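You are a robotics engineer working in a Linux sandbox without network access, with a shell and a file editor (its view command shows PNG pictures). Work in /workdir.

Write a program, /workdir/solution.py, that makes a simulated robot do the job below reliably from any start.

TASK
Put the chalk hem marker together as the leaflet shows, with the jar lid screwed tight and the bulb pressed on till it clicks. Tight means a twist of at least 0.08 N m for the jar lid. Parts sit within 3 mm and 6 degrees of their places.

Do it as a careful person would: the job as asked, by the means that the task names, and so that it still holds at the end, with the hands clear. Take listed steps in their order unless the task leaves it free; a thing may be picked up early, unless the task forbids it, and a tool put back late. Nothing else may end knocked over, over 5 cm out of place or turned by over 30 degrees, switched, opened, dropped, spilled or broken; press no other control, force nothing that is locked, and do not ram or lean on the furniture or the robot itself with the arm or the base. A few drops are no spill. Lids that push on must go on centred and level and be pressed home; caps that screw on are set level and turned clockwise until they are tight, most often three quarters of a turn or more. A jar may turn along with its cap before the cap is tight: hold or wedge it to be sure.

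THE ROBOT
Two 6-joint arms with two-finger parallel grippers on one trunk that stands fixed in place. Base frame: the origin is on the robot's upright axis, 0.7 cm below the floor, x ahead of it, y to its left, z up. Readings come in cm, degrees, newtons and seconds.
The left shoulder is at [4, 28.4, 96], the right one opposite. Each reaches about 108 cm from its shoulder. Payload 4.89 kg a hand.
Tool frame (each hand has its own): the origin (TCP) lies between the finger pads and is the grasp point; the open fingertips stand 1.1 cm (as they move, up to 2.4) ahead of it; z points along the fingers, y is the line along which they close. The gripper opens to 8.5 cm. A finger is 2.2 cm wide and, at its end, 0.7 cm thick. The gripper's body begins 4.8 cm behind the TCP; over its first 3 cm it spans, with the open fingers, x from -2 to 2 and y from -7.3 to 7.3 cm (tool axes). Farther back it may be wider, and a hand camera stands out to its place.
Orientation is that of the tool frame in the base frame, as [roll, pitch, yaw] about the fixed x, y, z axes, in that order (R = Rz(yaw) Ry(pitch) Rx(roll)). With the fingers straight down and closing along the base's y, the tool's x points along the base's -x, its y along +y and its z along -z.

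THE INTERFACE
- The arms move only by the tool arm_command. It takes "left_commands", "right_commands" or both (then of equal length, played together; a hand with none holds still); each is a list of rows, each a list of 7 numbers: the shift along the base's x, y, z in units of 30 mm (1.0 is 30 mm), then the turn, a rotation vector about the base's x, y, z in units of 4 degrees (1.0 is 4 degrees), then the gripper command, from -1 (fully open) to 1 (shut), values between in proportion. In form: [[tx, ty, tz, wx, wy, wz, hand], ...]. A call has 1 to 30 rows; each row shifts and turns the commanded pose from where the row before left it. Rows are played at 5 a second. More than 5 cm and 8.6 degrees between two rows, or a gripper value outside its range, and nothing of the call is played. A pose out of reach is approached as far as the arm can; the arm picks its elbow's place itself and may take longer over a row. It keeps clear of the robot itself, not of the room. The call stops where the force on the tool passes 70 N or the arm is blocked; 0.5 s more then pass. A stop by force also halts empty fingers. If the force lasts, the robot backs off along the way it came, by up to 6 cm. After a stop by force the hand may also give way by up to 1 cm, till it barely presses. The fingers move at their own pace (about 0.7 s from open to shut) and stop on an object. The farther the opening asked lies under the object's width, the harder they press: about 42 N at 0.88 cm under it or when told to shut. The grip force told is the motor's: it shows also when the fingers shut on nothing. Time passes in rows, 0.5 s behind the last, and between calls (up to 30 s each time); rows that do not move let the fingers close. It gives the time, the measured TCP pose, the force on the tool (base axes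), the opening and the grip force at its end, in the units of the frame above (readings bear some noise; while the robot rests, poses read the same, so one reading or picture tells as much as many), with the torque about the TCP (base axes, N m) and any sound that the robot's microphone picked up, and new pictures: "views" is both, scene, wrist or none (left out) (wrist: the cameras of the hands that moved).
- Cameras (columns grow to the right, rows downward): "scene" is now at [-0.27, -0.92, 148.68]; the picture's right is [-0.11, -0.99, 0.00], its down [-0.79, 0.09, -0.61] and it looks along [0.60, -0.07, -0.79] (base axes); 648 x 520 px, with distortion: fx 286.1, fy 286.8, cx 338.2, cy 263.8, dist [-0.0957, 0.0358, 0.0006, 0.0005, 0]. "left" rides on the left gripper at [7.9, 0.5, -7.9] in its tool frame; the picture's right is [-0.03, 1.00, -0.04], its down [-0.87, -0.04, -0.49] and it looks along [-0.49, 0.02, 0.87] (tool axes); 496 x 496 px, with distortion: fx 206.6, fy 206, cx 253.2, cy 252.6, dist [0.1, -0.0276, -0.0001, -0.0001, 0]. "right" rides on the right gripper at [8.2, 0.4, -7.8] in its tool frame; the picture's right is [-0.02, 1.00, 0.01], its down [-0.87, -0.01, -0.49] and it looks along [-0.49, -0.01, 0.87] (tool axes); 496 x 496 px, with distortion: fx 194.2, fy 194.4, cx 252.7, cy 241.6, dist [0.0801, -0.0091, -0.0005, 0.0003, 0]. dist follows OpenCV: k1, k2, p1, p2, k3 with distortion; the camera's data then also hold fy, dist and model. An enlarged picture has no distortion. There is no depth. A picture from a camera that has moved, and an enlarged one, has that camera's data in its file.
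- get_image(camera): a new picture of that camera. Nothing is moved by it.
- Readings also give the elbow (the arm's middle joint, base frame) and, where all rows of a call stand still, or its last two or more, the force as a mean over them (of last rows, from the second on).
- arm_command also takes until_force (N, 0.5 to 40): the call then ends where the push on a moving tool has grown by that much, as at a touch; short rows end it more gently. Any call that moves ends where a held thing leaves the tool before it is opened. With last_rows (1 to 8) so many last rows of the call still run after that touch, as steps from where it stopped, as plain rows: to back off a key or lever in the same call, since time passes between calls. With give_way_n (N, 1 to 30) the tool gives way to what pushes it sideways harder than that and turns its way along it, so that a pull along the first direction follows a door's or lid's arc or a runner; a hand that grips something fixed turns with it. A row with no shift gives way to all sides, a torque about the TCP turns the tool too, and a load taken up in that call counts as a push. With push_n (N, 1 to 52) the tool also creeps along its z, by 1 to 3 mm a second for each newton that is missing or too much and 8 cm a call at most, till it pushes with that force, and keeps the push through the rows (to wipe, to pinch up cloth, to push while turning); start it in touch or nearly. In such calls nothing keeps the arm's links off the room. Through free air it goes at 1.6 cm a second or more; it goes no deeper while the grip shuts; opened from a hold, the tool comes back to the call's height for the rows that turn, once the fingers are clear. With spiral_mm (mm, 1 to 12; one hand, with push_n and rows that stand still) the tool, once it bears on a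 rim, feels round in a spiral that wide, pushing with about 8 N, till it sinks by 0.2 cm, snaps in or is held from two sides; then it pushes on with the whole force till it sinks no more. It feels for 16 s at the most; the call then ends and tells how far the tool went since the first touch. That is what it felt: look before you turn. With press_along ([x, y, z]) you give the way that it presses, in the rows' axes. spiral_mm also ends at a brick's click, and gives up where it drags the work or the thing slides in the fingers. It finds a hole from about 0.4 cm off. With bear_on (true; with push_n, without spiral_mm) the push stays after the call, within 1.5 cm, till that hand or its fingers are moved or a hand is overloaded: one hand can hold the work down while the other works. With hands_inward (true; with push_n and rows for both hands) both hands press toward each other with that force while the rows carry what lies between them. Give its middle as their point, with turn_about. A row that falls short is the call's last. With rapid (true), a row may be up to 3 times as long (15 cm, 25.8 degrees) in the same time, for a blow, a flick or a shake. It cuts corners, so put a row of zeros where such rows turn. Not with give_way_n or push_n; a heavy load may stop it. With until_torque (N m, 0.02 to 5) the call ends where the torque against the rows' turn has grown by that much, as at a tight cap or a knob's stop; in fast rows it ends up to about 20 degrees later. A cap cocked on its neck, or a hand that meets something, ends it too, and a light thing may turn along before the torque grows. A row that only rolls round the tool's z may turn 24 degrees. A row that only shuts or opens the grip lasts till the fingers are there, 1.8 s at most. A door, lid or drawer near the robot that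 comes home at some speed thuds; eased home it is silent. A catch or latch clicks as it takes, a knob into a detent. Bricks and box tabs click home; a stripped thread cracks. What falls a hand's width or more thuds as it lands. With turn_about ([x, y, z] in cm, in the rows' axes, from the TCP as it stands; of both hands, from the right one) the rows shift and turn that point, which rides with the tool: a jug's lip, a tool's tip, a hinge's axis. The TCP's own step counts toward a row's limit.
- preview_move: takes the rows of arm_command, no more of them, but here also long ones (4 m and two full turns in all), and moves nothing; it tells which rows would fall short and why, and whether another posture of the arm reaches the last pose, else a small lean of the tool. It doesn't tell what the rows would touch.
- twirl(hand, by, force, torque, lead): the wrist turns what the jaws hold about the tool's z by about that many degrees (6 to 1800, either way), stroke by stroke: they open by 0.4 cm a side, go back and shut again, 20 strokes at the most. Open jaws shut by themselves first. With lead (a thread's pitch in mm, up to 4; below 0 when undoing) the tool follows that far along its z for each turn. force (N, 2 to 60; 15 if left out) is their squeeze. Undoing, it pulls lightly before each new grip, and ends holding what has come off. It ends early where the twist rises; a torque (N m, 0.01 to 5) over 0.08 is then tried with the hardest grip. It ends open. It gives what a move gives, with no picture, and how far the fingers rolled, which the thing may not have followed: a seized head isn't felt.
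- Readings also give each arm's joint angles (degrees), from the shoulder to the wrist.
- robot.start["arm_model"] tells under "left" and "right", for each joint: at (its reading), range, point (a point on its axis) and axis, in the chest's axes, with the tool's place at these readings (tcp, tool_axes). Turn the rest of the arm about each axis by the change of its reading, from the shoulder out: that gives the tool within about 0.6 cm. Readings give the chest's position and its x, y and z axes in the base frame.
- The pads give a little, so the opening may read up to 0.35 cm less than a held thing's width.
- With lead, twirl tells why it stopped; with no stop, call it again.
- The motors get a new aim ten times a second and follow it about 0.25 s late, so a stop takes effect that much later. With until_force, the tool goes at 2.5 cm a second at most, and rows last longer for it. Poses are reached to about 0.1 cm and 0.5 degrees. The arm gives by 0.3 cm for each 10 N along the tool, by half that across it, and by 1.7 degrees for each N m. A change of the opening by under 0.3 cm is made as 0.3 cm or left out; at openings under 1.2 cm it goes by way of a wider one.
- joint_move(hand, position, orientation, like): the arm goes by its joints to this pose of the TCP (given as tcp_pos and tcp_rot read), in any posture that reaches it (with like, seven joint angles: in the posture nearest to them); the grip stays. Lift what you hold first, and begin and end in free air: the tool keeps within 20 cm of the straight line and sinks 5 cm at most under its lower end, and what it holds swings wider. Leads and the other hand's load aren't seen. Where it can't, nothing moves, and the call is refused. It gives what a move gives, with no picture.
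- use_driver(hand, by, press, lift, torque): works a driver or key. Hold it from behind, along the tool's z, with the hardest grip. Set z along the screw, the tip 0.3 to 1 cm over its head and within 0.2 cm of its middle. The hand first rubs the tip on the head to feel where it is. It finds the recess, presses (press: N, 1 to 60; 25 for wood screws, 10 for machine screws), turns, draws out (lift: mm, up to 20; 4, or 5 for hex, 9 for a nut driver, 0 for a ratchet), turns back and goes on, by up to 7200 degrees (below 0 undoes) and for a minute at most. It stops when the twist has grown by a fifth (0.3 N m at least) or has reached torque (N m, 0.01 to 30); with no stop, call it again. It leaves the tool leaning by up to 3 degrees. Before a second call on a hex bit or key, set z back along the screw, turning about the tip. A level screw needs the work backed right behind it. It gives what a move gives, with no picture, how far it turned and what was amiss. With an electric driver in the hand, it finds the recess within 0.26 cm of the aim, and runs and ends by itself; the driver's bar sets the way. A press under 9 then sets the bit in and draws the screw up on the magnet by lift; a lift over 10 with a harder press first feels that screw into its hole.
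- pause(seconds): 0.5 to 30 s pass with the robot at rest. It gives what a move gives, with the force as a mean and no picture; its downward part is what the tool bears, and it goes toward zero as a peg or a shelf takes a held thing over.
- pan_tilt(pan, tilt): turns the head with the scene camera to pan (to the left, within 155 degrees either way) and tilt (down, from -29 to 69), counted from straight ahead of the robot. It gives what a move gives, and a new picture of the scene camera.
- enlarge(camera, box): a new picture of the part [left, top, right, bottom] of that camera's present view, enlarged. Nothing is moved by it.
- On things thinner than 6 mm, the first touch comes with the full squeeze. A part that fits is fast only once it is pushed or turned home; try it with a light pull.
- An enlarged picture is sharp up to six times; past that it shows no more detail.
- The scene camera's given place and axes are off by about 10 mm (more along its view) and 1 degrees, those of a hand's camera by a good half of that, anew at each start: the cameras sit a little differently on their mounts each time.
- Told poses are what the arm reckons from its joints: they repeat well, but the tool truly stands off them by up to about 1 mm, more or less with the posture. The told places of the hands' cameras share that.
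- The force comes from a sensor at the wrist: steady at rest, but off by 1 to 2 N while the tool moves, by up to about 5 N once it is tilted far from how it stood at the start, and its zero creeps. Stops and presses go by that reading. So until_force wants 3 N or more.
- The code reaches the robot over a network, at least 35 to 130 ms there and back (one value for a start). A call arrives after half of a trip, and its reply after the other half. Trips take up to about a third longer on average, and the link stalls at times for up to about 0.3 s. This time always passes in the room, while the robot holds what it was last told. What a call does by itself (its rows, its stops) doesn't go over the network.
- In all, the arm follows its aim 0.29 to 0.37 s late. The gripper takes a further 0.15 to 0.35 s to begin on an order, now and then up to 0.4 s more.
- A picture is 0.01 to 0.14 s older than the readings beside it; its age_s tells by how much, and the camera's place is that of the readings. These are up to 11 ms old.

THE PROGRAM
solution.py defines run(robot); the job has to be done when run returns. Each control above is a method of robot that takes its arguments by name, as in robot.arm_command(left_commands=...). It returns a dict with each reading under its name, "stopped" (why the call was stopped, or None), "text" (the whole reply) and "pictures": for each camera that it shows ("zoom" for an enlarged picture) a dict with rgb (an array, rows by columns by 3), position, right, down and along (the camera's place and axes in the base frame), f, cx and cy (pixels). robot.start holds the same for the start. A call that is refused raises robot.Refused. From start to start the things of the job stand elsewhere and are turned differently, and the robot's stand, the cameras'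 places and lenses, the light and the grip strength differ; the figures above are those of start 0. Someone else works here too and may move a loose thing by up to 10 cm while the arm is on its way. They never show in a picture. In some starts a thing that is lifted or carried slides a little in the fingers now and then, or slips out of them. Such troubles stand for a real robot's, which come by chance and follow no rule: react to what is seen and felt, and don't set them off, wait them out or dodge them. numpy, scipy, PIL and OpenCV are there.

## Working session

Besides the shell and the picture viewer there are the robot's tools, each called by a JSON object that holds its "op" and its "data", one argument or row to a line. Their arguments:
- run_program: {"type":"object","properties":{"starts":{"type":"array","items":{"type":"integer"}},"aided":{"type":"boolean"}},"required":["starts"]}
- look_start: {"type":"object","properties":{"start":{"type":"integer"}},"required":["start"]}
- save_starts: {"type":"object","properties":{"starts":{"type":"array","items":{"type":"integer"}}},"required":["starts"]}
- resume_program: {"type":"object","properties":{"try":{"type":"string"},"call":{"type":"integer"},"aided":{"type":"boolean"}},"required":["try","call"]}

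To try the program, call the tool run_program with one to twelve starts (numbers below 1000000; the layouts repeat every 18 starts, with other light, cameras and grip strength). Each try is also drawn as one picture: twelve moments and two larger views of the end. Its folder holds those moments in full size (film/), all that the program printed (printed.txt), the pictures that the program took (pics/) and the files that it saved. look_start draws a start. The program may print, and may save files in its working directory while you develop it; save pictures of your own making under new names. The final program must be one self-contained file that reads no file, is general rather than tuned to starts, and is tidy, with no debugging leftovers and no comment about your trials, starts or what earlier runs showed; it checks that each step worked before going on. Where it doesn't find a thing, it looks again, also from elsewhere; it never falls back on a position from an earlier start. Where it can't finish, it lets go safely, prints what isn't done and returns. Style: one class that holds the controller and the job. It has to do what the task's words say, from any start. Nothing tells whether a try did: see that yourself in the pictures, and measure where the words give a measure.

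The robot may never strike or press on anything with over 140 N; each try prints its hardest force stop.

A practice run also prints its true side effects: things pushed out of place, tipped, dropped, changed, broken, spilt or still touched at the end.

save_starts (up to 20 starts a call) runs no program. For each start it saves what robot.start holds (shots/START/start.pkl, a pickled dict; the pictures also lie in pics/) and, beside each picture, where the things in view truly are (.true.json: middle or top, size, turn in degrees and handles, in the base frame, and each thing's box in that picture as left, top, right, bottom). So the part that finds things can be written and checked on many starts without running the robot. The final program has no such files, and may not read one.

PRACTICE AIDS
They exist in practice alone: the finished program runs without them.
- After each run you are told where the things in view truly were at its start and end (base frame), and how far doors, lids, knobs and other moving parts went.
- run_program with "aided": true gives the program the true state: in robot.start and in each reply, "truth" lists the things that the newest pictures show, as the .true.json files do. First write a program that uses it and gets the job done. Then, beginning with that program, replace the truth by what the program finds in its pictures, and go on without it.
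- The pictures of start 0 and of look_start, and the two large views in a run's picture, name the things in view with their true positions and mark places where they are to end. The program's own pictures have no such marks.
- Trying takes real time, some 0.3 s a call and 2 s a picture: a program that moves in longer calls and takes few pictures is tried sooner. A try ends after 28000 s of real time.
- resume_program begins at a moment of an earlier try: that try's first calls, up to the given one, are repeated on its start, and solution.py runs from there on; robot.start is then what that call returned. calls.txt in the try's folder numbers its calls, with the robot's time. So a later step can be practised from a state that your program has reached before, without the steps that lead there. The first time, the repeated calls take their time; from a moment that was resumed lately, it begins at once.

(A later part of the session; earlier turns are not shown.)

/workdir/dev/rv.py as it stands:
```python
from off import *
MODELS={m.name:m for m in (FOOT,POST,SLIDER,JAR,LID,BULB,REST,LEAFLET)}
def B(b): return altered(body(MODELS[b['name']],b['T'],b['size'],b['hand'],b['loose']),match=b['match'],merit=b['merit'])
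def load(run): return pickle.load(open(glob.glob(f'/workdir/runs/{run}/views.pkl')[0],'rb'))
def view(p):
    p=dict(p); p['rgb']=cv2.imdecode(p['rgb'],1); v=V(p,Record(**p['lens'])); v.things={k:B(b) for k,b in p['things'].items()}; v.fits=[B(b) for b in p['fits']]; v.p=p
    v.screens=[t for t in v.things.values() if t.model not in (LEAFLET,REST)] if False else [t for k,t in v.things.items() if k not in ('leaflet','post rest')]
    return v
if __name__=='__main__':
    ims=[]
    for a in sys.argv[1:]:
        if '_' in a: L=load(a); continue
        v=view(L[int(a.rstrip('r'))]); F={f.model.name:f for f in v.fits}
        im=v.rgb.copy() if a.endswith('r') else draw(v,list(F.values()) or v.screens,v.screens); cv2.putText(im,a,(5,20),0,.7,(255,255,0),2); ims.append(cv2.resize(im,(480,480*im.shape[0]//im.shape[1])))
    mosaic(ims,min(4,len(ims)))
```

```bash
cd /workdir && ls; ls dev; cat dev/job.py; cat dev/awk.py; cat dev/tr.sh; for r in 019_start117 019_start131 019_start135; do echo == $r; dev/tr.sh $r 25 2 | cut -c1-220; done
```

```text
__pycache__
build.sh
dev
mos.py
pics
runs
shots
solution.py
src
start0
awk.py
base.py
basin.py
cal.pkl
calall.py
calo.py
col.py
det.py
dims.pkl
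dims.py
dims2.py
e1.py
e2.py
e2lib.py
e3.py
e4.py
e5.py
ed.py
foot.py
held.py
insp.py
job.py
judge.py
leaf.py
off.py
pad.py
pad2.py
pad3.py
postcol.py
rect.py
rest.py
rv.py
show.py
sq.py
tr.sh
vis0.py
from rv import *
from c_job import *
import c_job
def job_at(v):
    j=HemMarkerJob.__new__(HemMarkerJob); p=v.p
    j.things=dict(v.things); j.table=p['table']; j.size=p['size']; j.room=None; j.decoys=[]; j.readings={}
    for h in SIDE: put(j,h,p['tcps'][h],p['widths'][h])
    j.mounts={h:pose([8,.4,-7.9],np.c_[[0,1,0],[-.87,0,-.49],[-.49,0,.87]]) for h in SIDE}
    j.opening=dict(p['widths'])
    return j
def put(j,h,T,w=None):
    j.readings[h+'_tcp_pos']=T[:3,3]; j.readings[h+'_tcp_rot']=Rotation.from_matrix(T[:3,:3]).as_euler('xyz',degrees=True)
    if w is not None: j.readings[h+'_width']=w
    q=arm_joints(h,T); j.readings[h+'_joint angles']=np.insert(q if q is not None else PARKED,2,0)
from job import *
for d in sorted(glob.glob('/workdir/runs/01[456]*/views.pkl')):
    run=d.split('/')[-2]; L=load(run)
    ks=[k for k,p in enumerate(L) if 'bulb' in p['things'] and p['cam']!='scene']
    if not ks: continue
    j=job_at(view(L[ks[0]])); j.done=0; out=[]; t0=time.time()
    for h in SIDE: put(j,h,arm_posture(h,PARKED)[0])
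    for st in STEPS:
        f=j.foresee(st); P=f.carries(j.things[st.part.name],f.homes(st),st.lean)
        out.append(f'{st.part.name} '+(f'{min(p.pick.cost+p.grasp.cost for p in P):.1f} ({P[0].hand[0]} {P[0].grasp.cost:.0f} {P[0].pick.cost:.1f} {P[0].place.cost:.1f})' if P else 'NONE'))
    print(run[-3:],' | '.join(out),f'{time.time()-t0:.0f}s')
#!/bin/bash
# tr.sh run before after [nth]
grep -v "  note" /workdir/runs/$1/log.txt | cut -c1-210 | sed "s/the row's line, as far along as the tool got/STOP/; s/arm_command //" > /tmp/l.txt
for n in $(grep -n TROUBLE /tmp/l.txt | cut -d: -f1 | sed -n "${4:-1,99}p"); do sed -n "$((n-$2)),$((n+$3))p" /tmp/l.txt; echo; done
== 019_start117
  44.2 #38   identify v28 bulb merit 2.27 match 0.97 [ 86.72 -18.02  74.82] up [ 0.97 -0.    0.26] err [ 0.82 -0.42 -0.68] tilt 75.2/76 yaw -91.5/-93.0
  44.2 #40   identify v30 post rest merit 1.72 match 0.78 [54.99 16.73 73.53] up [-0.08 -0.03 -1.  ] 
  44.2 #40 take slider cpu 44
  44.2 #40   plan right RELAY cost 13.69 7.33 2.76 tcp [-1.01  0.    2.55] x [ 0.71 -0.    0.71] lean 45 45 open 3.79 0.7s
  94.8 #47 calibrated right 2 [-0.21 -0.54  0.24  0.54  0.21  0.77]
  94.8 #48   track v33 slider merit 2.08 match 0.91 [99.67 -8.75 74.89] up [-0.01  0.    1.  ] err [ 0.07 -0.05 -0.11] tilt 0.4/0 yaw 82.5/82.0
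  94.8 #48   identify v33 slider merit 2.08 match 0.91 [99.66 -8.75 74.89] up [-0.01  0.    1.  ] err [ 0.06 -0.05 -0.11] tilt 0.4/0 yaw 82.5/82.0
  94.8 #48   plan right RELAY cost 14.21 6.81 2.53 tcp [-1.51  0.    2.89] x [ 0.71 -0.    0.71] lean 45 45 open 3.79 0.6s
 104.8 #51   track v34 slider merit 2.06 match 0.94 [99.58 -8.76 74.95] up [-0.01  0.    1.  ] err [-0.02 -0.06 -0.05] tilt 0.4/0 yaw 82.5/82.0
 104.8 #51   plan right RELAY cost 11.74 6.94 2.69 tcp [-1.01  0.    2.55] x [ 0.71 -0.    0.71] lean 45 45 open 3.79 0.6s
 110.5 #53     {'until_force': 6}   [ 98.84 -14.16  76.19] F [0.8, 0.6, -0.5] M [-0.02, 0.06, 0.08] w 3.83   
 113.4 #55 set_aside  cpu 56
 115.3 #56 put_down   cpu 56
 122.3 #58     {'until_force': 6}   [56.68 -6.02 77.16] F [0.8, 0.5, -0.5] M [-0.03, 0.07, 0.11] w 2.16 above -0.45 aside 24.73  
 124.5 #59     {'until_force': 4}  STOP  [56.69 -6.01 76.41] F [0.7, 1.0, 1.4] M [0.07, 0.08, 0.1] w 2.16 above -0.45 aside 24.73  
 124.5 #59 let_go   cpu 56
 128.6 #61 take post cpu 59
 128.6 #61   plan right direct cost 10.65 6.32 3.33 tcp [ 0.    2.04 10.4 ] x [ 0.    0.5  -0.87] lean 29 60 open 2.47 0.2s
 143.5 #65   track v35 post merit 2.51 match 0.91 [54.01 10.23 74.44] up [-0.01  1.    0.05] err [ 0.01  0.03 -0.16] tilt 87.4/88 yaw 122.5/-58.0
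 143.5 #65   identify v35 post merit 2.53 match 0.91 [53.98 10.31 74.39] up [0.13 0.99 0.04] err [-0.02  0.11 -0.21] tilt 87.6/88 yaw 122.9/-58.0
 143.5 #65   plan right direct cost 10.36 4.68 3.68 tcp [ 0.   -2.38 10.6 ] x [ 0.   -0.5  -0.87] lean 28 60 open 2.47 0.1s
 149.2 #68   track v36 post merit 2.41 match 0.87 [54.05 10.22 74.53] up [0.07 1.   0.04] err [ 0.05  0.02 -0.07] tilt 87.5/88 yaw 122.7/-58.0
 149.2 #68   plan right direct cost 8.57 4.45 3.62 tcp [ 0.   -2.38 10.6 ] x [ 0.   -0.5  -0.87] lean 28 60 open 2.47 0.1s
 153.8 #70     {'until_force': 6}   [54.76 10.36 76.75] F [-0.9, 1.1, 1.1] M [-0.11, -0.15, 0.09] w 2.43   
 158.8 #73     {} l; the commanded pose is now the measured one  [54.74 10.34 80.82] F [-0.8, 0.7, 0.6] M [-0.07, -0.11, 0.07] w 0.00 above 3.16 aside 24.44  
 158.8 #73 TROUBLE the post slipped out of the fingers 8.53 0.00
 158.8 #73 let_go   cpu 62
 168.7 #76 take_stock cpu 62

 124.5 #59 let_go   cpu 56
 128.6 #61 take post cpu 59
 128.6 #61   plan right direct cost 10.65 6.32 3.33 tcp [ 0.    2.04 10.4 ] x [ 0.    0.5  -0.87] lean 29 60 open 2.47 0.2s
 143.5 #65   track v35 post merit 2.51 match 0.91 [54.01 10.23 74.44] up [-0.01  1.    0.05] err [ 0.01  0.03 -0.16] tilt 87.4/88 yaw 122.5/-58.0
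 143.5 #65   identify v35 post merit 2.53 match 0.91 [53.98 10.31 74.39] up [0.13 0.99 0.04] err [-0.02  0.11 -0.21] tilt 87.6/88 yaw 122.9/-58.0
 143.5 #65   plan right direct cost 10.36 4.68 3.68 tcp [ 0.   -2.38 10.6 ] x [ 0.   -0.5  -0.87] lean 28 60 open 2.47 0.1s
 149.2 #68   track v36 post merit 2.41 match 0.87 [54.05 10.22 74.53] up [0.07 1.   0.04] err [ 0.05  0.02 -0.07] tilt 87.5/88 yaw 122.7/-58.0
 149.2 #68   plan right direct cost 8.57 4.45 3.62 tcp [ 0.   -2.38 10.6 ] x [ 0.   -0.5  -0.87] lean 28 60 open 2.47 0.1s
 153.8 #70     {'until_force': 6}   [54.76 10.36 76.75] F [-0.9, 1.1, 1.1] M [-0.11, -0.15, 0.09] w 2.43   
 158.8 #73     {} l; the commanded pose is now the measured one  [54.74 10.34 80.82] F [-0.8, 0.7, 0.6] M [-0.07, -0.11, 0.07] w 0.00 above 3.16 aside 24.44  
 158.8 #73 TROUBLE the post slipped out of the fingers 8.53 0.00
 158.8 #73 let_go   cpu 62
 168.7 #76 take_stock cpu 62
 168.7 #77   track v37 post merit 0.14 match 0.14 [68.71 -0.05 83.73] up [-0.01  0.    1.  ] err [ 14.81 -11.05   9.13] tilt 0.7/88 yaw 122.8/-60.0
 168.7 #77 review cpu 62
 168.7 #78   track v38 foot merit 2.16 match 0.89 [68.16  2.34 76.17] up [-0.01 -0.    1.  ] err [-0.24 -0.06 -0.03] tilt 0.3/0 yaw 113.7/114.0
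 168.7 #78   track v38 post merit 1.66 match 0.71 [53.15 11.12 77.3 ] up [ 0.12 -0.99  0.12] err [-0.75  0.12  2.7 ] tilt 83.1/88 yaw -60.2/-60.0
 168.7 #78   track v38 slider merit 2.01 match 0.73 [57.17 -0.56 74.35] up [-0.01 -0.04  1.  ] err [ 0.47 -0.06 -0.65] tilt 2.1/0 yaw 90.0/90.0
 168.7 #78   track v38 jar merit 1.86 match 0.86 [ 64.4  -14.87  75.77] up [-0.   -0.01  1.  ] err [ 0.2  -0.07 -0.33] tilt 0.6/0 yaw 88.1/-93.0
 168.7 #78   track v38 lid merit 1.68 match 0.81 [80.51  5.49 75.06] up [-0.  0.  1.] err [-0.29 -0.21  0.16] tilt 0.1/0 yaw -4.6/-2.0
 168.7 #78   track v38 bulb merit 2.30 match 0.98 [ 86.65 -17.97  74.77] up [ 0.96 -0.    0.28] err [ 0.75 -0.37 -0.73] tilt 73.8/76 yaw -89.3/-93.0
 168.7 #78 take post cpu 66
 168.7 #78   plan left direct cost 4.21 1.91 2.30 tcp [ 0.   -1.27 10.5 ] x [ 0.   -0.71 -0.71] lean 43 45 open 3.37 0.2s
 180.0 #81   track v39 post merit 1.61 match 0.52 [53.62 11.23 76.49] up [ 0.18 -0.98 -0.07] err [-0.28  0.23  1.89] tilt 93.9/88 yaw -60.1/-60.0
 180.0 #81   identify v39 post merit 1.58 match 0.65 [53.62 11.57 77.91] up [-0.21  0.98  0.03] err [-0.28  0.57  3.31] tilt 88.3/88 yaw 119.4/-60.0
 180.0 #81 TROUBLE no hand can take the post where it lies 3.35 3.00
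 180.0 #81 let_go   cpu 69
 190.7 #84 take_stock cpu 69

 168.7 #76 take_stock cpu 62
 168.7 #77   track v37 post merit 0.14 match 0.14 [68.71 -0.05 83.73] up [-0.01  0.    1.  ] err [ 14.81 -11.05   9.13] tilt 0.7/88 yaw 122.8/-60.0
 168.7 #77 review cpu 62
 168.7 #78   track v38 foot merit 2.16 match 0.89 [68.16  2.34 76.17] up [-0.01 -0.    1.  ] err [-0.24 -0.06 -0.03] tilt 0.3/0 yaw 113.7/114.0
 168.7 #78   track v38 post merit 1.66 match 0.71 [53.15 11.12 77.3 ] up [ 0.12 -0.99  0.12] err [-0.75  0.12  2.7 ] tilt 83.1/88 yaw -60.2/-60.0
 168.7 #78   track v38 slider merit 2.01 match 0.73 [57.17 -0.56 74.35] up [-0.01 -0.04  1.  ] err [ 0.47 -0.06 -0.65] tilt 2.1/0 yaw 90.0/90.0
 168.7 #78   track v38 jar merit 1.86 match 0.86 [ 64.4  -14.87  75.77] up [-0.   -0.01  1.  ] err [ 0.2  -0.07 -0.33] tilt 0.6/0 yaw 88.1/-93.0
 168.7 #78   track v38 lid merit 1.68 match 0.81 [80.51  5.49 75.06] up [-0.  0.  1.] err [-0.29 -0.21  0.16] tilt 0.1/0 yaw -4.6/-2.0
 168.7 #78   track v38 bulb merit 2.30 match 0.98 [ 86.65 -17.97  74.77] up [ 0.96 -0.    0.28] err [ 0.75 -0.37 -0.73] tilt 73.8/76 yaw -89.3/-93.0
 168.7 #78 take post cpu 66
 168.7 #78   plan left direct cost 4.21 1.91 2.30 tcp [ 0.   -1.27 10.5 ] x [ 0.   -0.71 -0.71] lean 43 45 open 3.37 0.2s
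 180.0 #81   track v39 post merit 1.61 match 0.52 [53.62 11.23 76.49] up [ 0.18 -0.98 -0.07] err [-0.28  0.23  1.89] tilt 93.9/88 yaw -60.1/-60.0
 180.0 #81   identify v39 post merit 1.58 match 0.65 [53.62 11.57 77.91] up [-0.21  0.98  0.03] err [-0.28  0.57  3.31] tilt 88.3/88 yaw 119.4/-60.0
 180.0 #81 TROUBLE no hand can take the post where it lies 3.35 3.00
 180.0 #81 let_go   cpu 69
 190.7 #84 take_stock cpu 69
 190.7 #85   track v40 post merit 0.15 match 0.16 [68.96  0.2  84.84] up [-0.01 -0.06  1.  ] err [ 15.06 -10.8   10.24] tilt 3.4/88 yaw 114.3/-60.0
 190.7 #85 review cpu 70
 190.7 #86   track v41 foot merit 2.18 match 0.91 [68.16  2.33 76.17] up [-0.01 -0.    1.  ] err [-0.24 -0.07 -0.03] tilt 0.4/0 yaw 113.7/114.0
 190.7 #86   track v41 post merit 2.21 match 0.90 [54.09 10.82 74.04] up [ 0.21 -0.98  0.03] err [ 0.19 -0.18 -0.56] tilt 88.5/88 yaw -61.0/-60.0
 190.7 #86   track v41 slider merit 2.00 match 0.71 [57.16 -0.56 74.36] up [-0.01 -0.03  1.  ] err [ 0.46 -0.06 -0.64] tilt 1.8/0 yaw 90.0/90.0
 190.7 #86   track v41 jar merit 1.83 match 0.83 [ 64.41 -14.88  75.76] up [ 0.   -0.01  1.  ] err [ 0.21 -0.08 -0.34] tilt 0.5/0 yaw 88.1/-93.0
 190.7 #86   track v41 lid merit 1.67 match 0.81 [80.94  5.52 74.65] up [ 0. -0.  1.] err [ 0.14 -0.18 -0.25] tilt 0.2/0 yaw -4.6/-2.0
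 190.7 #86   track v41 bulb merit 2.29 match 0.98 [ 86.62 -17.96  74.79] up [ 0.96 -0.    0.28] err [ 0.72 -0.36 -0.71] tilt 73.5/76 yaw -88.6/-93.0
 190.7 #86 take post cpu 74
 190.7 #86 TROUBLE no hand can take the post where it lies 3.35 3.00
 190.7 #86 take_stock cpu 75
 190.7 #87   track v42 post merit 0.13 match 0.14 [68.74  0.23 84.8 ] up [-0.03 -0.05  1.  ] err [ 14.84 -10.77  10.2 ] tilt 3.4/88 yaw 117.1/-60.0

 180.0 #81   track v39 post merit 1.61 match 0.52 [53.62 11.23 76.49] up [ 0.18 -0.98 -0.07] err [-0.28  0.23  1.89] tilt 93.9/88 yaw -60.1/-60.0
 180.0 #81   identify v39 post merit 1.58 match 0.65 [53.62 11.57 77.91] up [-0.21  0.98  0.03] err [-0.28  0.57  3.31] tilt 88.3/88 yaw 119.4/-60.0
 180.0 #81 TROUBLE no hand can take the post where it lies 3.35 3.00
 180.0 #81 let_go   cpu 69
 190.7 #84 take_stock cpu 69
 190.7 #85   track v40 post merit 0.15 match 0.16 [68.96  0.2  84.84] up [-0.01 -0.06  1.  ] err [ 15.06 -10.8   10.24] tilt 3.4/88 yaw 114.3/-60.0
 190.7 #85 review cpu 70
 190.7 #86   track v41 foot merit 2.18 match 0.91 [68.16  2.33 76.17] up [-0.01 -0.    1.  ] err [-0.24 -0.07 -0.03] tilt 0.4/0 yaw 113.7/114.0
 190.7 #86   track v41 post merit 2.21 match 0.90 [54.09 10.82 74.04] up [ 0.21 -0.98  0.03] err [ 0.19 -0.18 -0.56] tilt 88.5/88 yaw -61.0/-60.0
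 190.7 #86   track v41 slider merit 2.00 match 0.71 [57.16 -0.56 74.36] up [-0.01 -0.03  1.  ] err [ 0.46 -0.06 -0.64] tilt 1.8/0 yaw 90.0/90.0
 190.7 #86   track v41 jar merit 1.83 match 0.83 [ 64.41 -14.88  75.76] up [ 0.   -0.01  1.  ] err [ 0.21 -0.08 -0.34] tilt 0.5/0 yaw 88.1/-93.0
 190.7 #86   track v41 lid merit 1.67 match 0.81 [80.94  5.52 74.65] up [ 0. -0.  1.] err [ 0.14 -0.18 -0.25] tilt 0.2/0 yaw -4.6/-2.0
 190.7 #86   track v41 bulb merit 2.29 match 0.98 [ 86.62 -17.96  74.79] up [ 0.96 -0.    0.28] err [ 0.72 -0.36 -0.71] tilt 73.5/76 yaw -88.6/-93.0
 190.7 #86 take post cpu 74
 190.7 #86 TROUBLE no hand can take the post where it lies 3.35 3.00
 190.7 #86 take_stock cpu 75
 190.7 #87   track v42 post merit 0.13 match 0.14 [68.74  0.23 84.8 ] up [-0.03 -0.05  1.  ] err [ 14.84 -10.77  10.2 ] tilt 3.4/88 yaw 117.1/-60.0
 190.7 #87 review cpu 75
 190.7 #88   track v43 foot merit 2.17 match 0.90 [68.15  2.33 76.17] up [-0.01 -0.    1.  ] err [-0.25 -0.07 -0.03] tilt 0.3/0 yaw 113.8/114.0
 190.7 #88   track v43 post merit 2.21 match 0.90 [54.09 10.82 74.03] up [ 0.21 -0.98  0.03] err [ 0.19 -0.18 -0.57] tilt 88.5/88 yaw -61.0/-60.0
 190.7 #88   track v43 slider merit 2.02 match 0.74 [57.17 -0.56 74.35] up [-0.01 -0.03  1.  ] err [ 0.47 -0.06 -0.65] tilt 2.0/0 yaw 90.0/90.0
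 190.7 #88   track v43 jar merit 1.84 match 0.85 [ 64.41 -14.88  75.76] up [-0.   -0.01  1.  ] err [ 0.21 -0.08 -0.34] tilt 0.5/0 yaw 88.2/-93.0
 190.7 #88   track v43 lid merit 1.71 match 0.83 [80.49  5.49 75.08] up [-0. -0.  1.] err [-0.31 -0.21  0.18] tilt 0.2/0 yaw -5.5/-2.0
 190.7 #88   track v43 bulb merit 2.30 match 0.98 [ 86.63 -17.96  74.78] up [ 0.96 -0.    0.28] err [ 0.73 -0.36 -0.72] tilt 73.7/76 yaw -89.1/-93.0
 190.7 #88 take post cpu 79
 190.7 #88 TROUBLE no hand can take the post where it lies 3.35 3.00
 190.7 #88 take_stock cpu 80
 190.7 #89   track v44 post merit 0.24 match 0.23 [68.13  0.67 84.16] up [-0.03 -0.01  1.  ] err [ 14.23 -10.33   9.56] tilt 1.8/88 yaw 94.2/-60.0

 190.7 #86   track v41 lid merit 1.67 match 0.81 [80.94  5.52 74.65] up [ 0. -0.  1.] err [ 0.14 -0.18 -0.25] tilt 0.2/0 yaw -4.6/-2.0
 190.7 #86   track v41 bulb merit 2.29 match 0.98 [ 86.62 -17.96  74.79] up [ 0.96 -0.    0.28] err [ 0.72 -0.36 -0.71] tilt 73.5/76 yaw -88.6/-93.0
 190.7 #86 take post cpu 74
 190.7 #86 TROUBLE no hand can take the post where it lies 3.35 3.00
 190.7 #86 take_stock cpu 75
 190.7 #87   track v42 post merit 0.13 match 0.14 [68.74  0.23 84.8 ] up [-0.03 -0.05  1.  ] err [ 14.84 -10.77  10.2 ] tilt 3.4/88 yaw 117.1/-60.0
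 190.7 #87 review cpu 75
 190.7 #88   track v43 foot merit 2.17 match 0.90 [68.15  2.33 76.17] up [-0.01 -0.    1.  ] err [-0.25 -0.07 -0.03] tilt 0.3/0 yaw 113.8/114.0
 190.7 #88   track v43 post merit 2.21 match 0.90 [54.09 10.82 74.03] up [ 0.21 -0.98  0.03] err [ 0.19 -0.18 -0.57] tilt 88.5/88 yaw -61.0/-60.0
 190.7 #88   track v43 slider merit 2.02 match 0.74 [57.17 -0.56 74.35] up [-0.01 -0.03  1.  ] err [ 0.47 -0.06 -0.65] tilt 2.0/0 yaw 90.0/90.0
 190.7 #88   track v43 jar merit 1.84 match 0.85 [ 64.41 -14.88  75.76] up [-0.   -0.01  1.  ] err [ 0.21 -0.08 -0.34] tilt 0.5/0 yaw 88.2/-93.0
 190.7 #88   track v43 lid merit 1.71 match 0.83 [80.49  5.49 75.08] up [-0. -0.  1.] err [-0.31 -0.21  0.18] tilt 0.2/0 yaw -5.5/-2.0
 190.7 #88   track v43 bulb merit 2.30 match 0.98 [ 86.63 -17.96  74.78] up [ 0.96 -0.    0.28] err [ 0.73 -0.36 -0.72] tilt 73.7/76 yaw -89.1/-93.0
< truncated lines 206-363 >
...u 71
  98.1 #55 TROUBLE no hand can take the post where it lies 8.51 3.38
  98.1 #55 take_stock cpu 72
  98.1 #56   track v40 post merit 0.27 match 0.19 [ 65.31 -32.44  85.64] up [0.05 0.09 1.  ] err [ 11.51 -11.64   9.74] tilt 5.7/85 yaw -97.7/-80.0

== 019_start135
  52.2 #27 locate lid cpu 29
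  52.2 #29   identify v18 lid merit 1.54 match 0.74 [80.4   5.73 75.39] up [0.01 0.01 1.  ] err [-0.4   0.03  0.49] tilt 0.5/0 yaw -4.2/-2.0
  52.2 #30   identify v19 lid merit 1.25 match 0.75 [ 67.26 -15.55  74.3 ] up [ 0.63 -0.01 -0.78] err [-13.54 -21.25  -0.6 ] tilt 141.2/0 yaw -15.8/-2.0
  75.0 #33   identify v21 lid merit 1.58 match 0.75 [80.18  5.49 75.46] up [0. 0. 1.] err [-0.62 -0.21  0.56] tilt 0.2/0 yaw -4.8/-2.0
  80.6 #37   identify v23 lid merit 1.54 match 0.73 [80.75  5.67 74.98] up [0.01 0.   1.  ] err [-0.05 -0.03  0.08] tilt 0.5/0 yaw -3.1/-2.0
  80.6 #38   identify v24 lid merit 1.32 match 0.78 [ 66.86 -15.43  74.83] up [-0.01 -0.03  1.  ] err [-13.94 -21.13  -0.07] tilt 1.6/0 yaw 10.3/-2.0
  80.6 #40   identify v26 lid merit 1.56 match 0.73 [80.36  5.58 75.39] up [ 0.01 -0.    1.  ] err [-0.44 -0.12  0.49] tilt 0.4/0 yaw -10.6/-2.0
  80.6 #41   identify v27 lid merit 1.33 match 0.79 [ 66.73 -15.42  74.86] up [ 0. -0.  1.] err [-14.07 -21.12  -0.04] tilt 0.1/0 yaw -0.7/-2.0
  80.6 #43   identify v29 lid merit 1.55 match 0.74 [80.78  5.61 74.99] up [0.01 0.   1.  ] err [-0.02 -0.09  0.09] tilt 0.4/0 yaw -3.2/-2.0
  80.6 #44   identify v30 lid merit 0.76 match 0.48 [100.5  -22.56  74.95] up [ 0.63 -0.03 -0.78] err [ 19.7  -28.26   0.05] tilt 140.9/0 yaw 137.9/-2.0
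  80.6 #44 locate bulb cpu 44
  80.6 #46   identify v32 bulb merit 2.26 match 0.96 [ 86.42 -17.96  75.15] up [ 0.97 -0.01  0.25] err [ 0.52 -0.36 -0.35] tilt 75.2/76 yaw -88.6/-93.0
  80.6 #48   identify v34 post rest merit 1.98 match 0.90 [55.44 17.04 73.54] up [-0.01 -0.02 -1.  ] 
  80.6 #48 take slider cpu 50
  80.6 #48   plan right RELAY cost 14.00 7.73 2.67 tcp [-1.01  0.    2.54] x [ 0.71 -0.    0.71] lean 45 45 open 3.78 0.6s
 115.2 #55 calibrated right 2 [-0.14  0.38  0.36 -0.01  0.09  0.57]
 115.2 #56   track v37 slider merit 2.05 match 0.89 [99.68 -8.73 75.06] up [0. 0. 1.] err [ 0.08 -0.03  0.06] tilt 0.2/0 yaw 82.4/82.0
 115.2 #56   identify v37 slider merit 2.05 match 0.89 [99.68 -8.73 75.06] up [0. 0. 1.] err [ 0.08 -0.03  0.06] tilt 0.3/0 yaw 82.4/82.0
 115.2 #56   plan right RELAY cost 14.03 6.75 2.42 tcp [-1.51  0.    2.89] x [ 0.71 -0.    0.71] lean 45 45 open 3.78 0.6s
 125.1 #59   track v38 slider merit 2.08 match 0.93 [99.64 -8.76 75.1 ] up [0. 0. 1.] err [ 0.04 -0.06  0.1 ] tilt 0.2/0 yaw 82.3/82.0
 125.1 #59   plan right RELAY cost 11.61 6.90 2.61 tcp [-1.01  0.    2.54] x [ 0.71 -0.    0.71] lean 45 45 open 3.78 0.6s
 131.0 #61     {'until_force': 6}   [ 98.94 -14.12  76.21] F [-0.5, -1.2, -0.7] M [0.18, 0.01, -0.06] w 3.79   
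 133.9 #63 set_aside  cpu 61
 135.9 #64 put_down   cpu 61
 140.2 #65     {} l; the commanded pose is now the measured one ['heard: thud'] [56.72 -5.88 83.45] F [0.1, -1.0, -0.2] M [0.12, 0.08, 0.0] w 0.00 above -0.46 aside 24.82  
 140.2 #65 TROUBLE the slider slipped out of the fingers 8.48 0.00
 140.2 #65 let_go   cpu 61
 151.0 #68 take_stock cpu 61

 115.2 #56   plan right RELAY cost 14.03 6.75 2.42 tcp [-1.51  0.    2.89] x [ 0.71 -0.    0.71] lean 45 45 open 3.78 0.6s
 125.1 #59   track v38 slider merit 2.08 match 0.93 [99.64 -8.76 75.1 ] up [0. 0. 1.] err [ 0.04 -0.06  0.1 ] tilt 0.2/0 yaw 82.3/82.0
 125.1 #59   plan right RELAY cost 11.61 6.90 2.61 tcp [-1.01  0.    2.54] x [ 0.71 -0.    0.71] lean 45 45 open 3.78 0.6s
 131.0 #61     {'until_force': 6}   [ 98.94 -14.12  76.21] F [-0.5, -1.2, -0.7] M [0.18, 0.01, -0.06] w 3.79   
 133.9 #63 set_aside  cpu 61
 135.9 #64 put_down   cpu 61
 140.2 #65     {} l; the commanded pose is now the measured one ['heard: thud'] [56.72 -5.88 83.45] F [0.1, -1.0, -0.2] M [0.12, 0.08, 0.0] w 0.00 above -0.46 aside 24.82  
 140.2 #65 TROUBLE the slider slipped out of the fingers 8.48 0.00
 140.2 #65 let_go   cpu 61
 151.0 #68 take_stock cpu 61
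 151.0 #69   track v39 post merit 0.07 match 0.05 [71.1  -0.31 85.11] up [-0.07  0.02  1.  ] err [ 17.1  -10.51  10.51] tilt 4.1/88 yaw 108.2/-58.0
 151.0 #69 review cpu 61
 151.0 #70   track v40 foot merit 2.12 match 0.87 [68.42  2.41 76.22] up [-0. -0.  1.] err [0.02 0.01 0.02] tilt 0.1/0 yaw 113.8/114.0
 151.0 #70   track v40 post merit 2.01 match 0.88 [53.81 10.19 74.65] up [-0.23  0.97  0.04] err [-0.19 -0.01  0.05] tilt 87.8/88 yaw 121.9/-58.0
 151.0 #70   track v40 slider merit 0.62 match 0.31 [56.9 -1.5 80.4] up [-0.04 -0.05  1.  ] err [-1.8  0.4  5.4] tilt 3.8/0 yaw 90.3/111.0
 151.0 #72   identify v42 slider merit 2.16 match 0.90 [58.81 -2.06 74.63] up [-0.   -0.01  1.  ] err [ 0.11 -0.16 -0.37] tilt 0.6/0 yaw 111.0/111.0
 151.0 #72   track v40 jar merit 1.82 match 0.84 [ 64.18 -14.91  76.08] up [0.   0.01 1.  ] err [-0.02 -0.11 -0.02] tilt 0.5/0 yaw -1.6/-93.0
 151.0 #72   track v40 lid merit 1.73 match 0.86 [80.76  5.62 75.  ] up [0.01 0.   1.  ] err [-0.04 -0.08  0.1 ] tilt 0.8/0 yaw -3.9/-2.0
 151.0 #72   track v40 bulb merit 2.27 match 0.98 [ 86.1  -17.96  75.42] up [ 0.96 -0.02  0.28] err [ 0.2  -0.36 -0.08] tilt 73.8/76 yaw -86.8/-93.0
 151.0 #72 take post cpu 71
 151.0 #72   plan left direct cost 10.88 6.36 3.52 tcp [ 0.   -2.04 10.36] x [ 0.   -0.5  -0.87] lean 30 60 open 2.46 0.2s
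 169.6 #75   track v43 post merit 2.31 match 0.92 [53.81 10.43 74.16] up [ 0.16  0.99 -0.  ] err [-0.19  0.23 -0.44] tilt 90.1/88 yaw 122.9/-58.0
 169.6 #75   identify v43 post merit 2.27 match 0.87 [53.85 10.41 74.33] up [0.17 0.98 0.01] err [-0.15  0.21 -0.27] tilt 89.3/88 yaw 122.9/-58.0
 169.6 #75   plan left direct cost 9.10 3.91 3.19 tcp [ 0.    2.38 10.56] x [ 0.    0.5  -0.87] lean 30 60 open 3.36 0.1s
 176.1 #78   track v44 post merit 2.18 match 0.89 [53.98 10.33 74.41] up [0.18 0.98 0.03] err [-0.02  0.13 -0.19] tilt 88.5/88 yaw 122.9/-58.0
 176.1 #78 TROUBLE no hand can take the post where it lies 3.40 3.00
 176.1 #78 let_go   cpu 75
 185.9 #81 take_stock cpu 75

 151.0 #70   track v40 foot merit 2.12 match 0.87 [68.42  2.41 76.22] up [-0. -0.  1.] err [0.02 0.01 0.02] tilt 0.1/0 yaw 113.8/114.0
 151.0 #70   track v40 post merit 2.01 match 0.88 [53.81 10.19 74.65] up [-0.23  0.97  0.04] err [-0.19 -0.01  0.05] tilt 87.8/88 yaw 121.9/-58.0
 151.0 #70   track v40 slider merit 0.62 match 0.31 [56.9 -1.5 80.4] up [-0.04 -0.05  1.  ] err [-1.8  0.4  5.4] tilt 3.8/0 yaw 90.3/111.0
 151.0 #72   identify v42 slider merit 2.16 match 0.90 [58.81 -2.06 74.63] up [-0.   -0.01  1.  ] err [ 0.11 -0.16 -0.37] tilt 0.6/0 yaw 111.0/111.0
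 151.0 #72   track v40 jar merit 1.82 match 0.84 [ 64.18 -14.91  76.08] up [0.   0.01 1.  ] err [-0.02 -0.11 -0.02] tilt 0.5/0 yaw -1.6/-93.0
 151.0 #72   track v40 lid merit 1.73 match 0.86 [80.76  5.62 75.  ] up [0.01 0.   1.  ] err [-0.04 -0.08  0.1 ] tilt 0.8/0 yaw -3.9/-2.0
 151.0 #72   track v40 bulb merit 2.27 match 0.98 [ 86.1  -17.96  75.42] up [ 0.96 -0.02  0.28] err [ 0.2  -0.36 -0.08] tilt 73.8/76 yaw -86.8/-93.0
 151.0 #72 take post cpu 71
 151.0 #72   plan left direct cost 10.88 6.36 3.52 tcp [ 0.   -2.04 10.36] x [ 0.   -0.5  -0.87] lean 30 60 open 2.46 0.2s
 169.6 #75   track v43 post merit 2.31 match 0.92 [53.81 10.43 74.16] up [ 0.16  0.99 -0.  ] err [-0.19  0.23 -0.44] tilt 90.1/88 yaw 122.9/-58.0
 169.6 #75   identify v43 post merit 2.27 match 0.87 [53.85 10.41 74.33] up [0.17 0.98 0.01] err [-0.15  0.21 -0.27] tilt 89.3/88 yaw 122.9/-58.0
 169.6 #75   plan left direct cost 9.10 3.91 3.19 tcp [ 0.    2.38 10.56] x [ 0.    0.5  -0.87] lean 30 60 open 3.36 0.1s
 176.1 #78   track v44 post merit 2.18 match 0.89 [53.98 10.33 74.41] up [0.18 0.98 0.03] err [-0.02  0.13 -0.19] tilt 88.5/88 yaw 122.9/-58.0
 176.1 #78 TROUBLE no hand can take the post where it lies 3.40 3.00
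 176.1 #78 let_go   cpu 75
 185.9 #81 take_stock cpu 75
 185.9 #82   track v45 post merit 0.08 match 0.06 [71.06 -0.31 85.11] up [-0.07  0.02  1.  ] err [ 17.06 -10.51  10.51] tilt 4.3/88 yaw 106.8/-58.0
 185.9 #82 review cpu 75
 185.9 #83   track v46 foot merit 2.13 match 0.89 [67.95  2.37 76.51] up [-0.  0.  1.] err [-0.45 -0.03  0.31] tilt 0.1/0 yaw 113.7/114.0
 185.9 #83   track v46 post merit 2.00 match 0.83 [54.47 10.31 73.69] up [-0.1   0.99  0.05] err [ 0.47  0.11 -0.91] tilt 86.9/88 yaw 122.1/-58.0
 185.9 #83   track v46 slider merit 1.95 match 0.68 [58.81 -2.04 74.6 ] up [-0.01 -0.03  1.  ] err [ 0.11 -0.14 -0.4 ] tilt 1.9/0 yaw 110.9/111.0
 185.9 #83   track v46 jar merit 1.81 match 0.83 [ 63.75 -14.94  76.44] up [0.01 0.01 1.  ] err [-0.45 -0.14  0.34] tilt 0.6/0 yaw -1.4/-93.0
 185.9 #83   track v46 lid merit 1.73 match 0.85 [80.75  5.61 75.01] up [0.01 0.01 1.  ] err [-0.05 -0.09  0.11] tilt 0.8/0 yaw -3.5/-2.0
 185.9 #83   track v46 bulb merit 2.27 match 0.98 [ 86.45 -18.03  74.99] up [ 0.96 -0.01  0.28] err [ 0.55 -0.43 -0.51] tilt 73.7/76 yaw -86.9/-93.0
 185.9 #83 take post cpu 79
 185.9 #83 TROUBLE no hand can take the post where it lies 3.40 3.00
 185.9 #83 take_stock cpu 80
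 185.9 #84   track v47 post merit 0.06 match 0.06 [71.03 -0.28 85.06] up [-0.06  0.01  1.  ] err [ 17.03 -10.48  10.46] tilt 3.5/88 yaw 105.7/-58.0

 169.6 #75   plan left direct cost 9.10 3.91 3.19 tcp [ 0.    2.38 10.56] x [ 0.    0.5  -0.87] lean 30 60 open 3.36 0.1s
 176.1 #78   track v44 post merit 2.18 match 0.89 [53.98 10.33 74.41] up [0.18 0.98 0.03] err [-0.02  0.13 -0.19] tilt 88.5/88 yaw 122.9/-58.0
 176.1 #78 TROUBLE no hand can take the post where it lies 3.40 3.00
 176.1 #78 let_go   cpu 75
 185.9 #81 take_stock cpu 75
 185.9 #82   track v45 post merit 0.08 match 0.06 [71.06 -0.31 85.11] up [-0.07  0.02  1.  ] err [ 17.06 -10.51  10.51] tilt 4.3/88 yaw 106.8/-58.0
 185.9 #82 review cpu 75
 185.9 #83   track v46 foot merit 2.13 match 0.89 [67.95  2.37 76.51] up [-0.  0.  1.] err [-0.45 -0.03  0.31] tilt 0.1/0 yaw 113.7/114.0
 185.9 #83   track v46 post merit 2.00 match 0.83 [54.47 10.31 73.69] up [-0.1   0.99  0.05] err [ 0.47  0.11 -0.91] tilt 86.9/88 yaw 122.1/-58.0
 185.9 #83   track v46 slider merit 1.95 match 0.68 [58.81 -2.04 74.6 ] up [-0.01 -0.03  1.  ] err [ 0.11 -0.14 -0.4 ] tilt 1.9/0 yaw 110.9/111.0
 185.9 #83   track v46 jar merit 1.81 match 0.83 [ 63.75 -14.94  76.44] up [0.01 0.01 1.  ] err [-0.45 -0.14  0.34] tilt 0.6/0 yaw -1.4/-93.0
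 185.9 #83   track v46 lid merit 1.73 match 0.85 [80.75  5.61 75.01] up [0.01 0.01 1.  ] err [-0.05 -0.09  0.11] tilt 0.8/0 yaw -3.5/-2.0
 185.9 #83   track v46 bulb merit 2.27 match 0.98 [ 86.45 -18.03  74.99] up [ 0.96 -0.01  0.28] err [ 0.55 -0.43 -0.51] tilt 73.7/76 yaw -86.9/-93.0
 185.9 #83 take post cpu 79
 185.9 #83 TROUBLE no hand can take the post where it lies 3.40 3.00
 185.9 #83 take_stock cpu 80
 185.9 #84   track v47 post merit 0.06 match 0.06 [71.03 -0.28 85.06] up [-0.06  0.01  1.  ] err [ 17.03 -10.48  10.46] tilt 3.5/88 yaw 105.7/-58.0
 185.9 #84 review cpu 80
 185.9 #85   track v48 foot merit 2.12 match 0.89 [68.42  2.41 76.22] up [-0. -0.  1.] err [0.02 0.01 0.02] tilt 0.1/0 yaw 113.8/114.0
 185.9 #85   track v48 post merit 2.00 match 0.82 [54.46 10.3  73.7 ] up [-0.09  0.99  0.05] err [ 0.46  0.1  -0.9 ] tilt 86.9/88 yaw 122.1/-58.0
 185.9 #85   track v48 slider merit 1.95 match 0.68 [58.82 -2.04 74.6 ] up [-0.01 -0.03  1.  ] err [ 0.12 -0.14 -0.4 ] tilt 1.8/0 yaw 110.9/111.0
 185.9 #85   track v48 jar merit 1.81 match 0.82 [ 64.12 -15.    76.03] up [0.01 0.01 1.  ] err [-0.08 -0.2  -0.07] tilt 0.6/0 yaw -1.2/-93.0
 185.9 #85   track v48 lid merit 1.73 match 0.85 [80.76  5.62 75.  ] up [0.01 0.01 1.  ] err [-0.04 -0.08  0.1 ] tilt 0.9/0 yaw -3.7/-2.0
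 185.9 #85   track v48 bulb merit 2.28 match 0.98 [ 86.43 -18.03  75.01] up [ 0.96 -0.01  0.28] err [ 0.53 -0.43 -0.49] tilt 73.5/76 yaw -86.4/-93.0
 185.9 #85 take post cpu 84
 185.9 #85 TROUBLE no hand can take the post where it lies 3.40 3.00
 185.9 #85 take_stock cpu 85
 185.9 #86   track v49 post merit 0.07 match 0.06 [71.03 -0.26 85.05] up [-0.05  0.02  1.  ] err [ 17.03 -10.46  10.45] tilt 3.1/88 yaw 109.0/-58.0

 185.9 #83   track v46 lid merit 1.73 match 0.85 [80.75  5.61 75.01] up [0.01 0.01 1.  ] err [-0.05 -0.09  0.11] tilt 0.8/0 yaw -3.5/-2.0
 185.9 #83   track v46 bulb merit 2.27 match 0.98 [ 86.45 -18.03  74.99] up [ 0.96 -0.01  0.28] err [ 0.55 -0.43 -0.51] tilt 73.7/76 yaw -86.9/-93.0
 185.9 #83 take post cpu 79
 185.9 #83 TROUBLE no hand can take the post where it lies 3.40 3.00
 185.9 #83 take_stock cpu 80
 185.9 #84   track v47 post merit 0.06 match 0.06 [71.03 -0.28 85.06] up [-0.06  0.01  1.  ] err [ 17.03 -10.48  10.46] tilt 3.5/88 yaw 105.7/-58.0
 185.9 #84 review cpu 80
 185.9 #85   track v48 foot merit 2.12 match 0.89 [68.42  2.41 76.22] up [-0. -0.  1.] err [0.02 0.01 0.02] tilt 0.1/0 yaw 113.8/114.0
 185.9 #85   track v48 post merit 2.00 match 0.82 [54.46 10.3  73.7 ] up [-0.09  0.99  0.05] err [ 0.46  0.1  -0.9 ] tilt 86.9/88 yaw 122.1/-58.0
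 185.9 #85   track v48 slider merit 1.95 match 0.68 [58.82 -2.04 74.6 ] up [-0.01 -0.03  1.  ] err [ 0.12 -0.14 -0.4 ] tilt 1.8/0 yaw 110.9/111.0
 185.9 #85   track v48 jar merit 1.81 match 0.82 [ 64.12 -15.    76.03] up [0.01 0.01 1.  ] err [-0.08 -0.2  -0.07] tilt 0.6/0 yaw -1.2/-93.0
 185.9 #85   track v48 lid merit 1.73 match 0.85 [80.76  5.62 75.  ] up [0.01 0.01 1.  ] err [-0.04 -0.08  0.1 ] tilt 0.9/0 yaw -3.7/-2.0
 185.9 #85   track v48 bulb merit 2.28 match 0.98 [ 86.43 -18.03  75.01] up [ 0.96 -0.01  0.28] err [ 0.53 -0.43 -0.49] tilt 73.5/76 yaw -86.4/-93.0
 185.9 #85 take post cpu 84
 185.9 #85 TROUBLE no hand can take the post where it lies 3.40 3.00
 185.9 #85 take_stock cpu 85
 185.9 #86   track v49 post merit 0.07 match 0.06 [71.03 -0.26 85.05] up [-0.05  0.02  1.  ] err [ 17.03 -10.46  10.45] tilt 3.1/88 yaw 109.0/-58.0
 185.9 #86 review cpu 85
 185.9 #87   track v50 foot merit 2.12 match 0.88 [68.42  2.41 76.22] up [-0. -0.  1.] err [0.02 0.01 0.02] tilt 0.1/0 yaw 113.8/114.0
 185.9 #87   track v50 post merit 1.99 match 0.82 [54.46 10.3  73.7 ] up [-0.09  0.99  0.05] err [ 0.46  0.1  -0.9 ] tilt 86.9/88 yaw 122.0/-58.0
 185.9 #87   track v50 slider merit 1.95 match 0.68 [58.81 -2.04 74.6 ] up [-0.01 -0.03  1.  ] err [ 0.11 -0.14 -0.4 ] tilt 1.8/0 yaw 110.9/111.0
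 185.9 #87   track v50 jar merit 1.81 match 0.83 [ 63.76 -14.95  76.43] up [0.01 0.01 1.  ] err [-0.44 -0.15  0.33] tilt 0.6/0 yaw -1.5/-93.0
 185.9 #87   track v50 lid merit 1.73 match 0.85 [81.17  5.64 74.61] up [0.01 0.01 1.  ] err [ 0.37 -0.06 -0.29] tilt 0.9/0 yaw -3.5/-2.0
 185.9 #87   track v50 bulb merit 2.25 match 0.96 [ 86.45 -18.04  74.99] up [ 0.96 -0.01  0.28] err [ 0.55 -0.44 -0.51] tilt 73.8/76 yaw -86.9/-93.0
 185.9 #87 take post cpu 89
 185.9 #87 TROUBLE no hand can take the post where it lies 3.40 3.00
 185.9 #87 take_stock cpu 89
 185.9 #88   track v51 post merit 0.06 match 0.05 [71.07 -0.19 85.11] up [-0.01  0.    1.  ] err [ 17.07 -10.39  10.51] tilt 0.7/88 yaw 112.0/-58.0
```

```bash
cd /workdir && dev/tr.sh 019_start131 14 8 1 | cut -c1-200; grep -c . runs/019_start131/log.txt; ls runs/019_start131 | head -20
```

```text
  50.5 #23   identify v12 post merit 2.11 match 0.87 [ 54.5  -20.94  75.6 ] up [0.03 1.   0.08] err [ 0.7  -0.14 -0.3 ] tilt 85.6/85 yaw 98.7/-80.0
  50.5 #23 locate slider cpu 19
  50.5 #25   identify v14 slider merit 2.13 match 0.91 [ 51.36 -55.72  75.15] up [-0.01 -0.01  1.  ] err [ 0.76  0.08 -0.75] tilt 0.5/0 yaw 62.4/63.0
  50.5 #25 locate jar cpu 28
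  50.5 #27   identify v16 jar merit 2.00 match 0.84 [ 57.88 -68.75  76.41] up [-0.02 -0.02  1.  ] err [ 0.68  0.05 -0.59] tilt 1.5/0 yaw 83.7/-95.0
  50.5 #27 locate lid cpu 30
  50.5 #29   identify v18 lid merit 1.82 match 0.87 [ 52.19 -40.19  74.75] up [ 0.03 -0.02  1.  ] err [ 1.09 -0.19 -1.05] tilt 2.0/0 yaw -3.2/-54.0
  50.5 #29 locate bulb cpu 31
  50.5 #31   identify v20 bulb merit 2.22 match 0.97 [ 48.78 -67.73  75.69] up [ 0.97 -0.    0.26] err [ 0.78 -0.03 -0.71] tilt 74.8/76 yaw 72.0/73.0
  50.5 #33   identify v22 post rest merit 1.45 match 0.58 [ 57.37 -21.38  74.81] up [0.05 0.04 1.  ] 
  50.5 #33 take post cpu 40
  50.5 #33   plan right direct cost 4.71 1.91 2.81 tcp [ 0.   -1.27 10.63] x [ 0.   -0.71 -0.71] lean 41 45 open 3.39 0.2s
  86.7 #36   track v23 post merit 2.22 match 0.87 [ 53.53 -20.07  74.83] up [0.35 0.94 0.05] err [-0.27  0.73 -1.07] tilt 87.3/85 yaw 101.0/-80.0
  86.7 #36   identify v23 post merit 2.23 match 0.88 [ 53.53 -20.07  74.83] up [0.35 0.94 0.04] err [-0.27  0.73 -1.07] tilt 87.6/85 yaw 101.0/-80.0
  86.7 #36 TROUBLE no hand can take the post where it lies 8.51 3.38
  86.7 #36 let_go   cpu 43
  98.1 #39 take_stock cpu 43
  98.1 #40   track v24 post merit 0.29 match 0.19 [ 64.33 -31.23  86.7 ] up [ 0.   -0.02  1.  ] err [ 10.53 -10.43  10.8 ] tilt 1.4/85 yaw -79.3/-80.0
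  98.1 #40 review cpu 43
  98.1 #41   track v25 foot merit 0.25 match 0.14 [ 65.46 -33.96  78.41] up [-0.02  0.05  1.  ] err [-3.44  8.74  1.31] tilt 3.0/0 yaw -85.2/-88.0
  98.1 #41 locate foot  cpu 44
  98.1 #43   identify v27 foot merit 2.06 match 0.79 [ 68.69 -42.52  77.12] up [-0.01  0.01  1.  ] err [-0.21  0.18  0.02] tilt 0.5/0 yaw -88.3/-88.0
  98.1 #43   track v25 post merit 2.11 match 0.86 [ 54.04 -20.9   75.62] up [0.12 0.99 0.07] err [ 0.24 -0.1  -0.28] tilt 85.8/85 yaw 98.8/-80.0

104
calls.txt
film
film.png
log.txt
pics
printed.txt
solution.py
views.pkl
```

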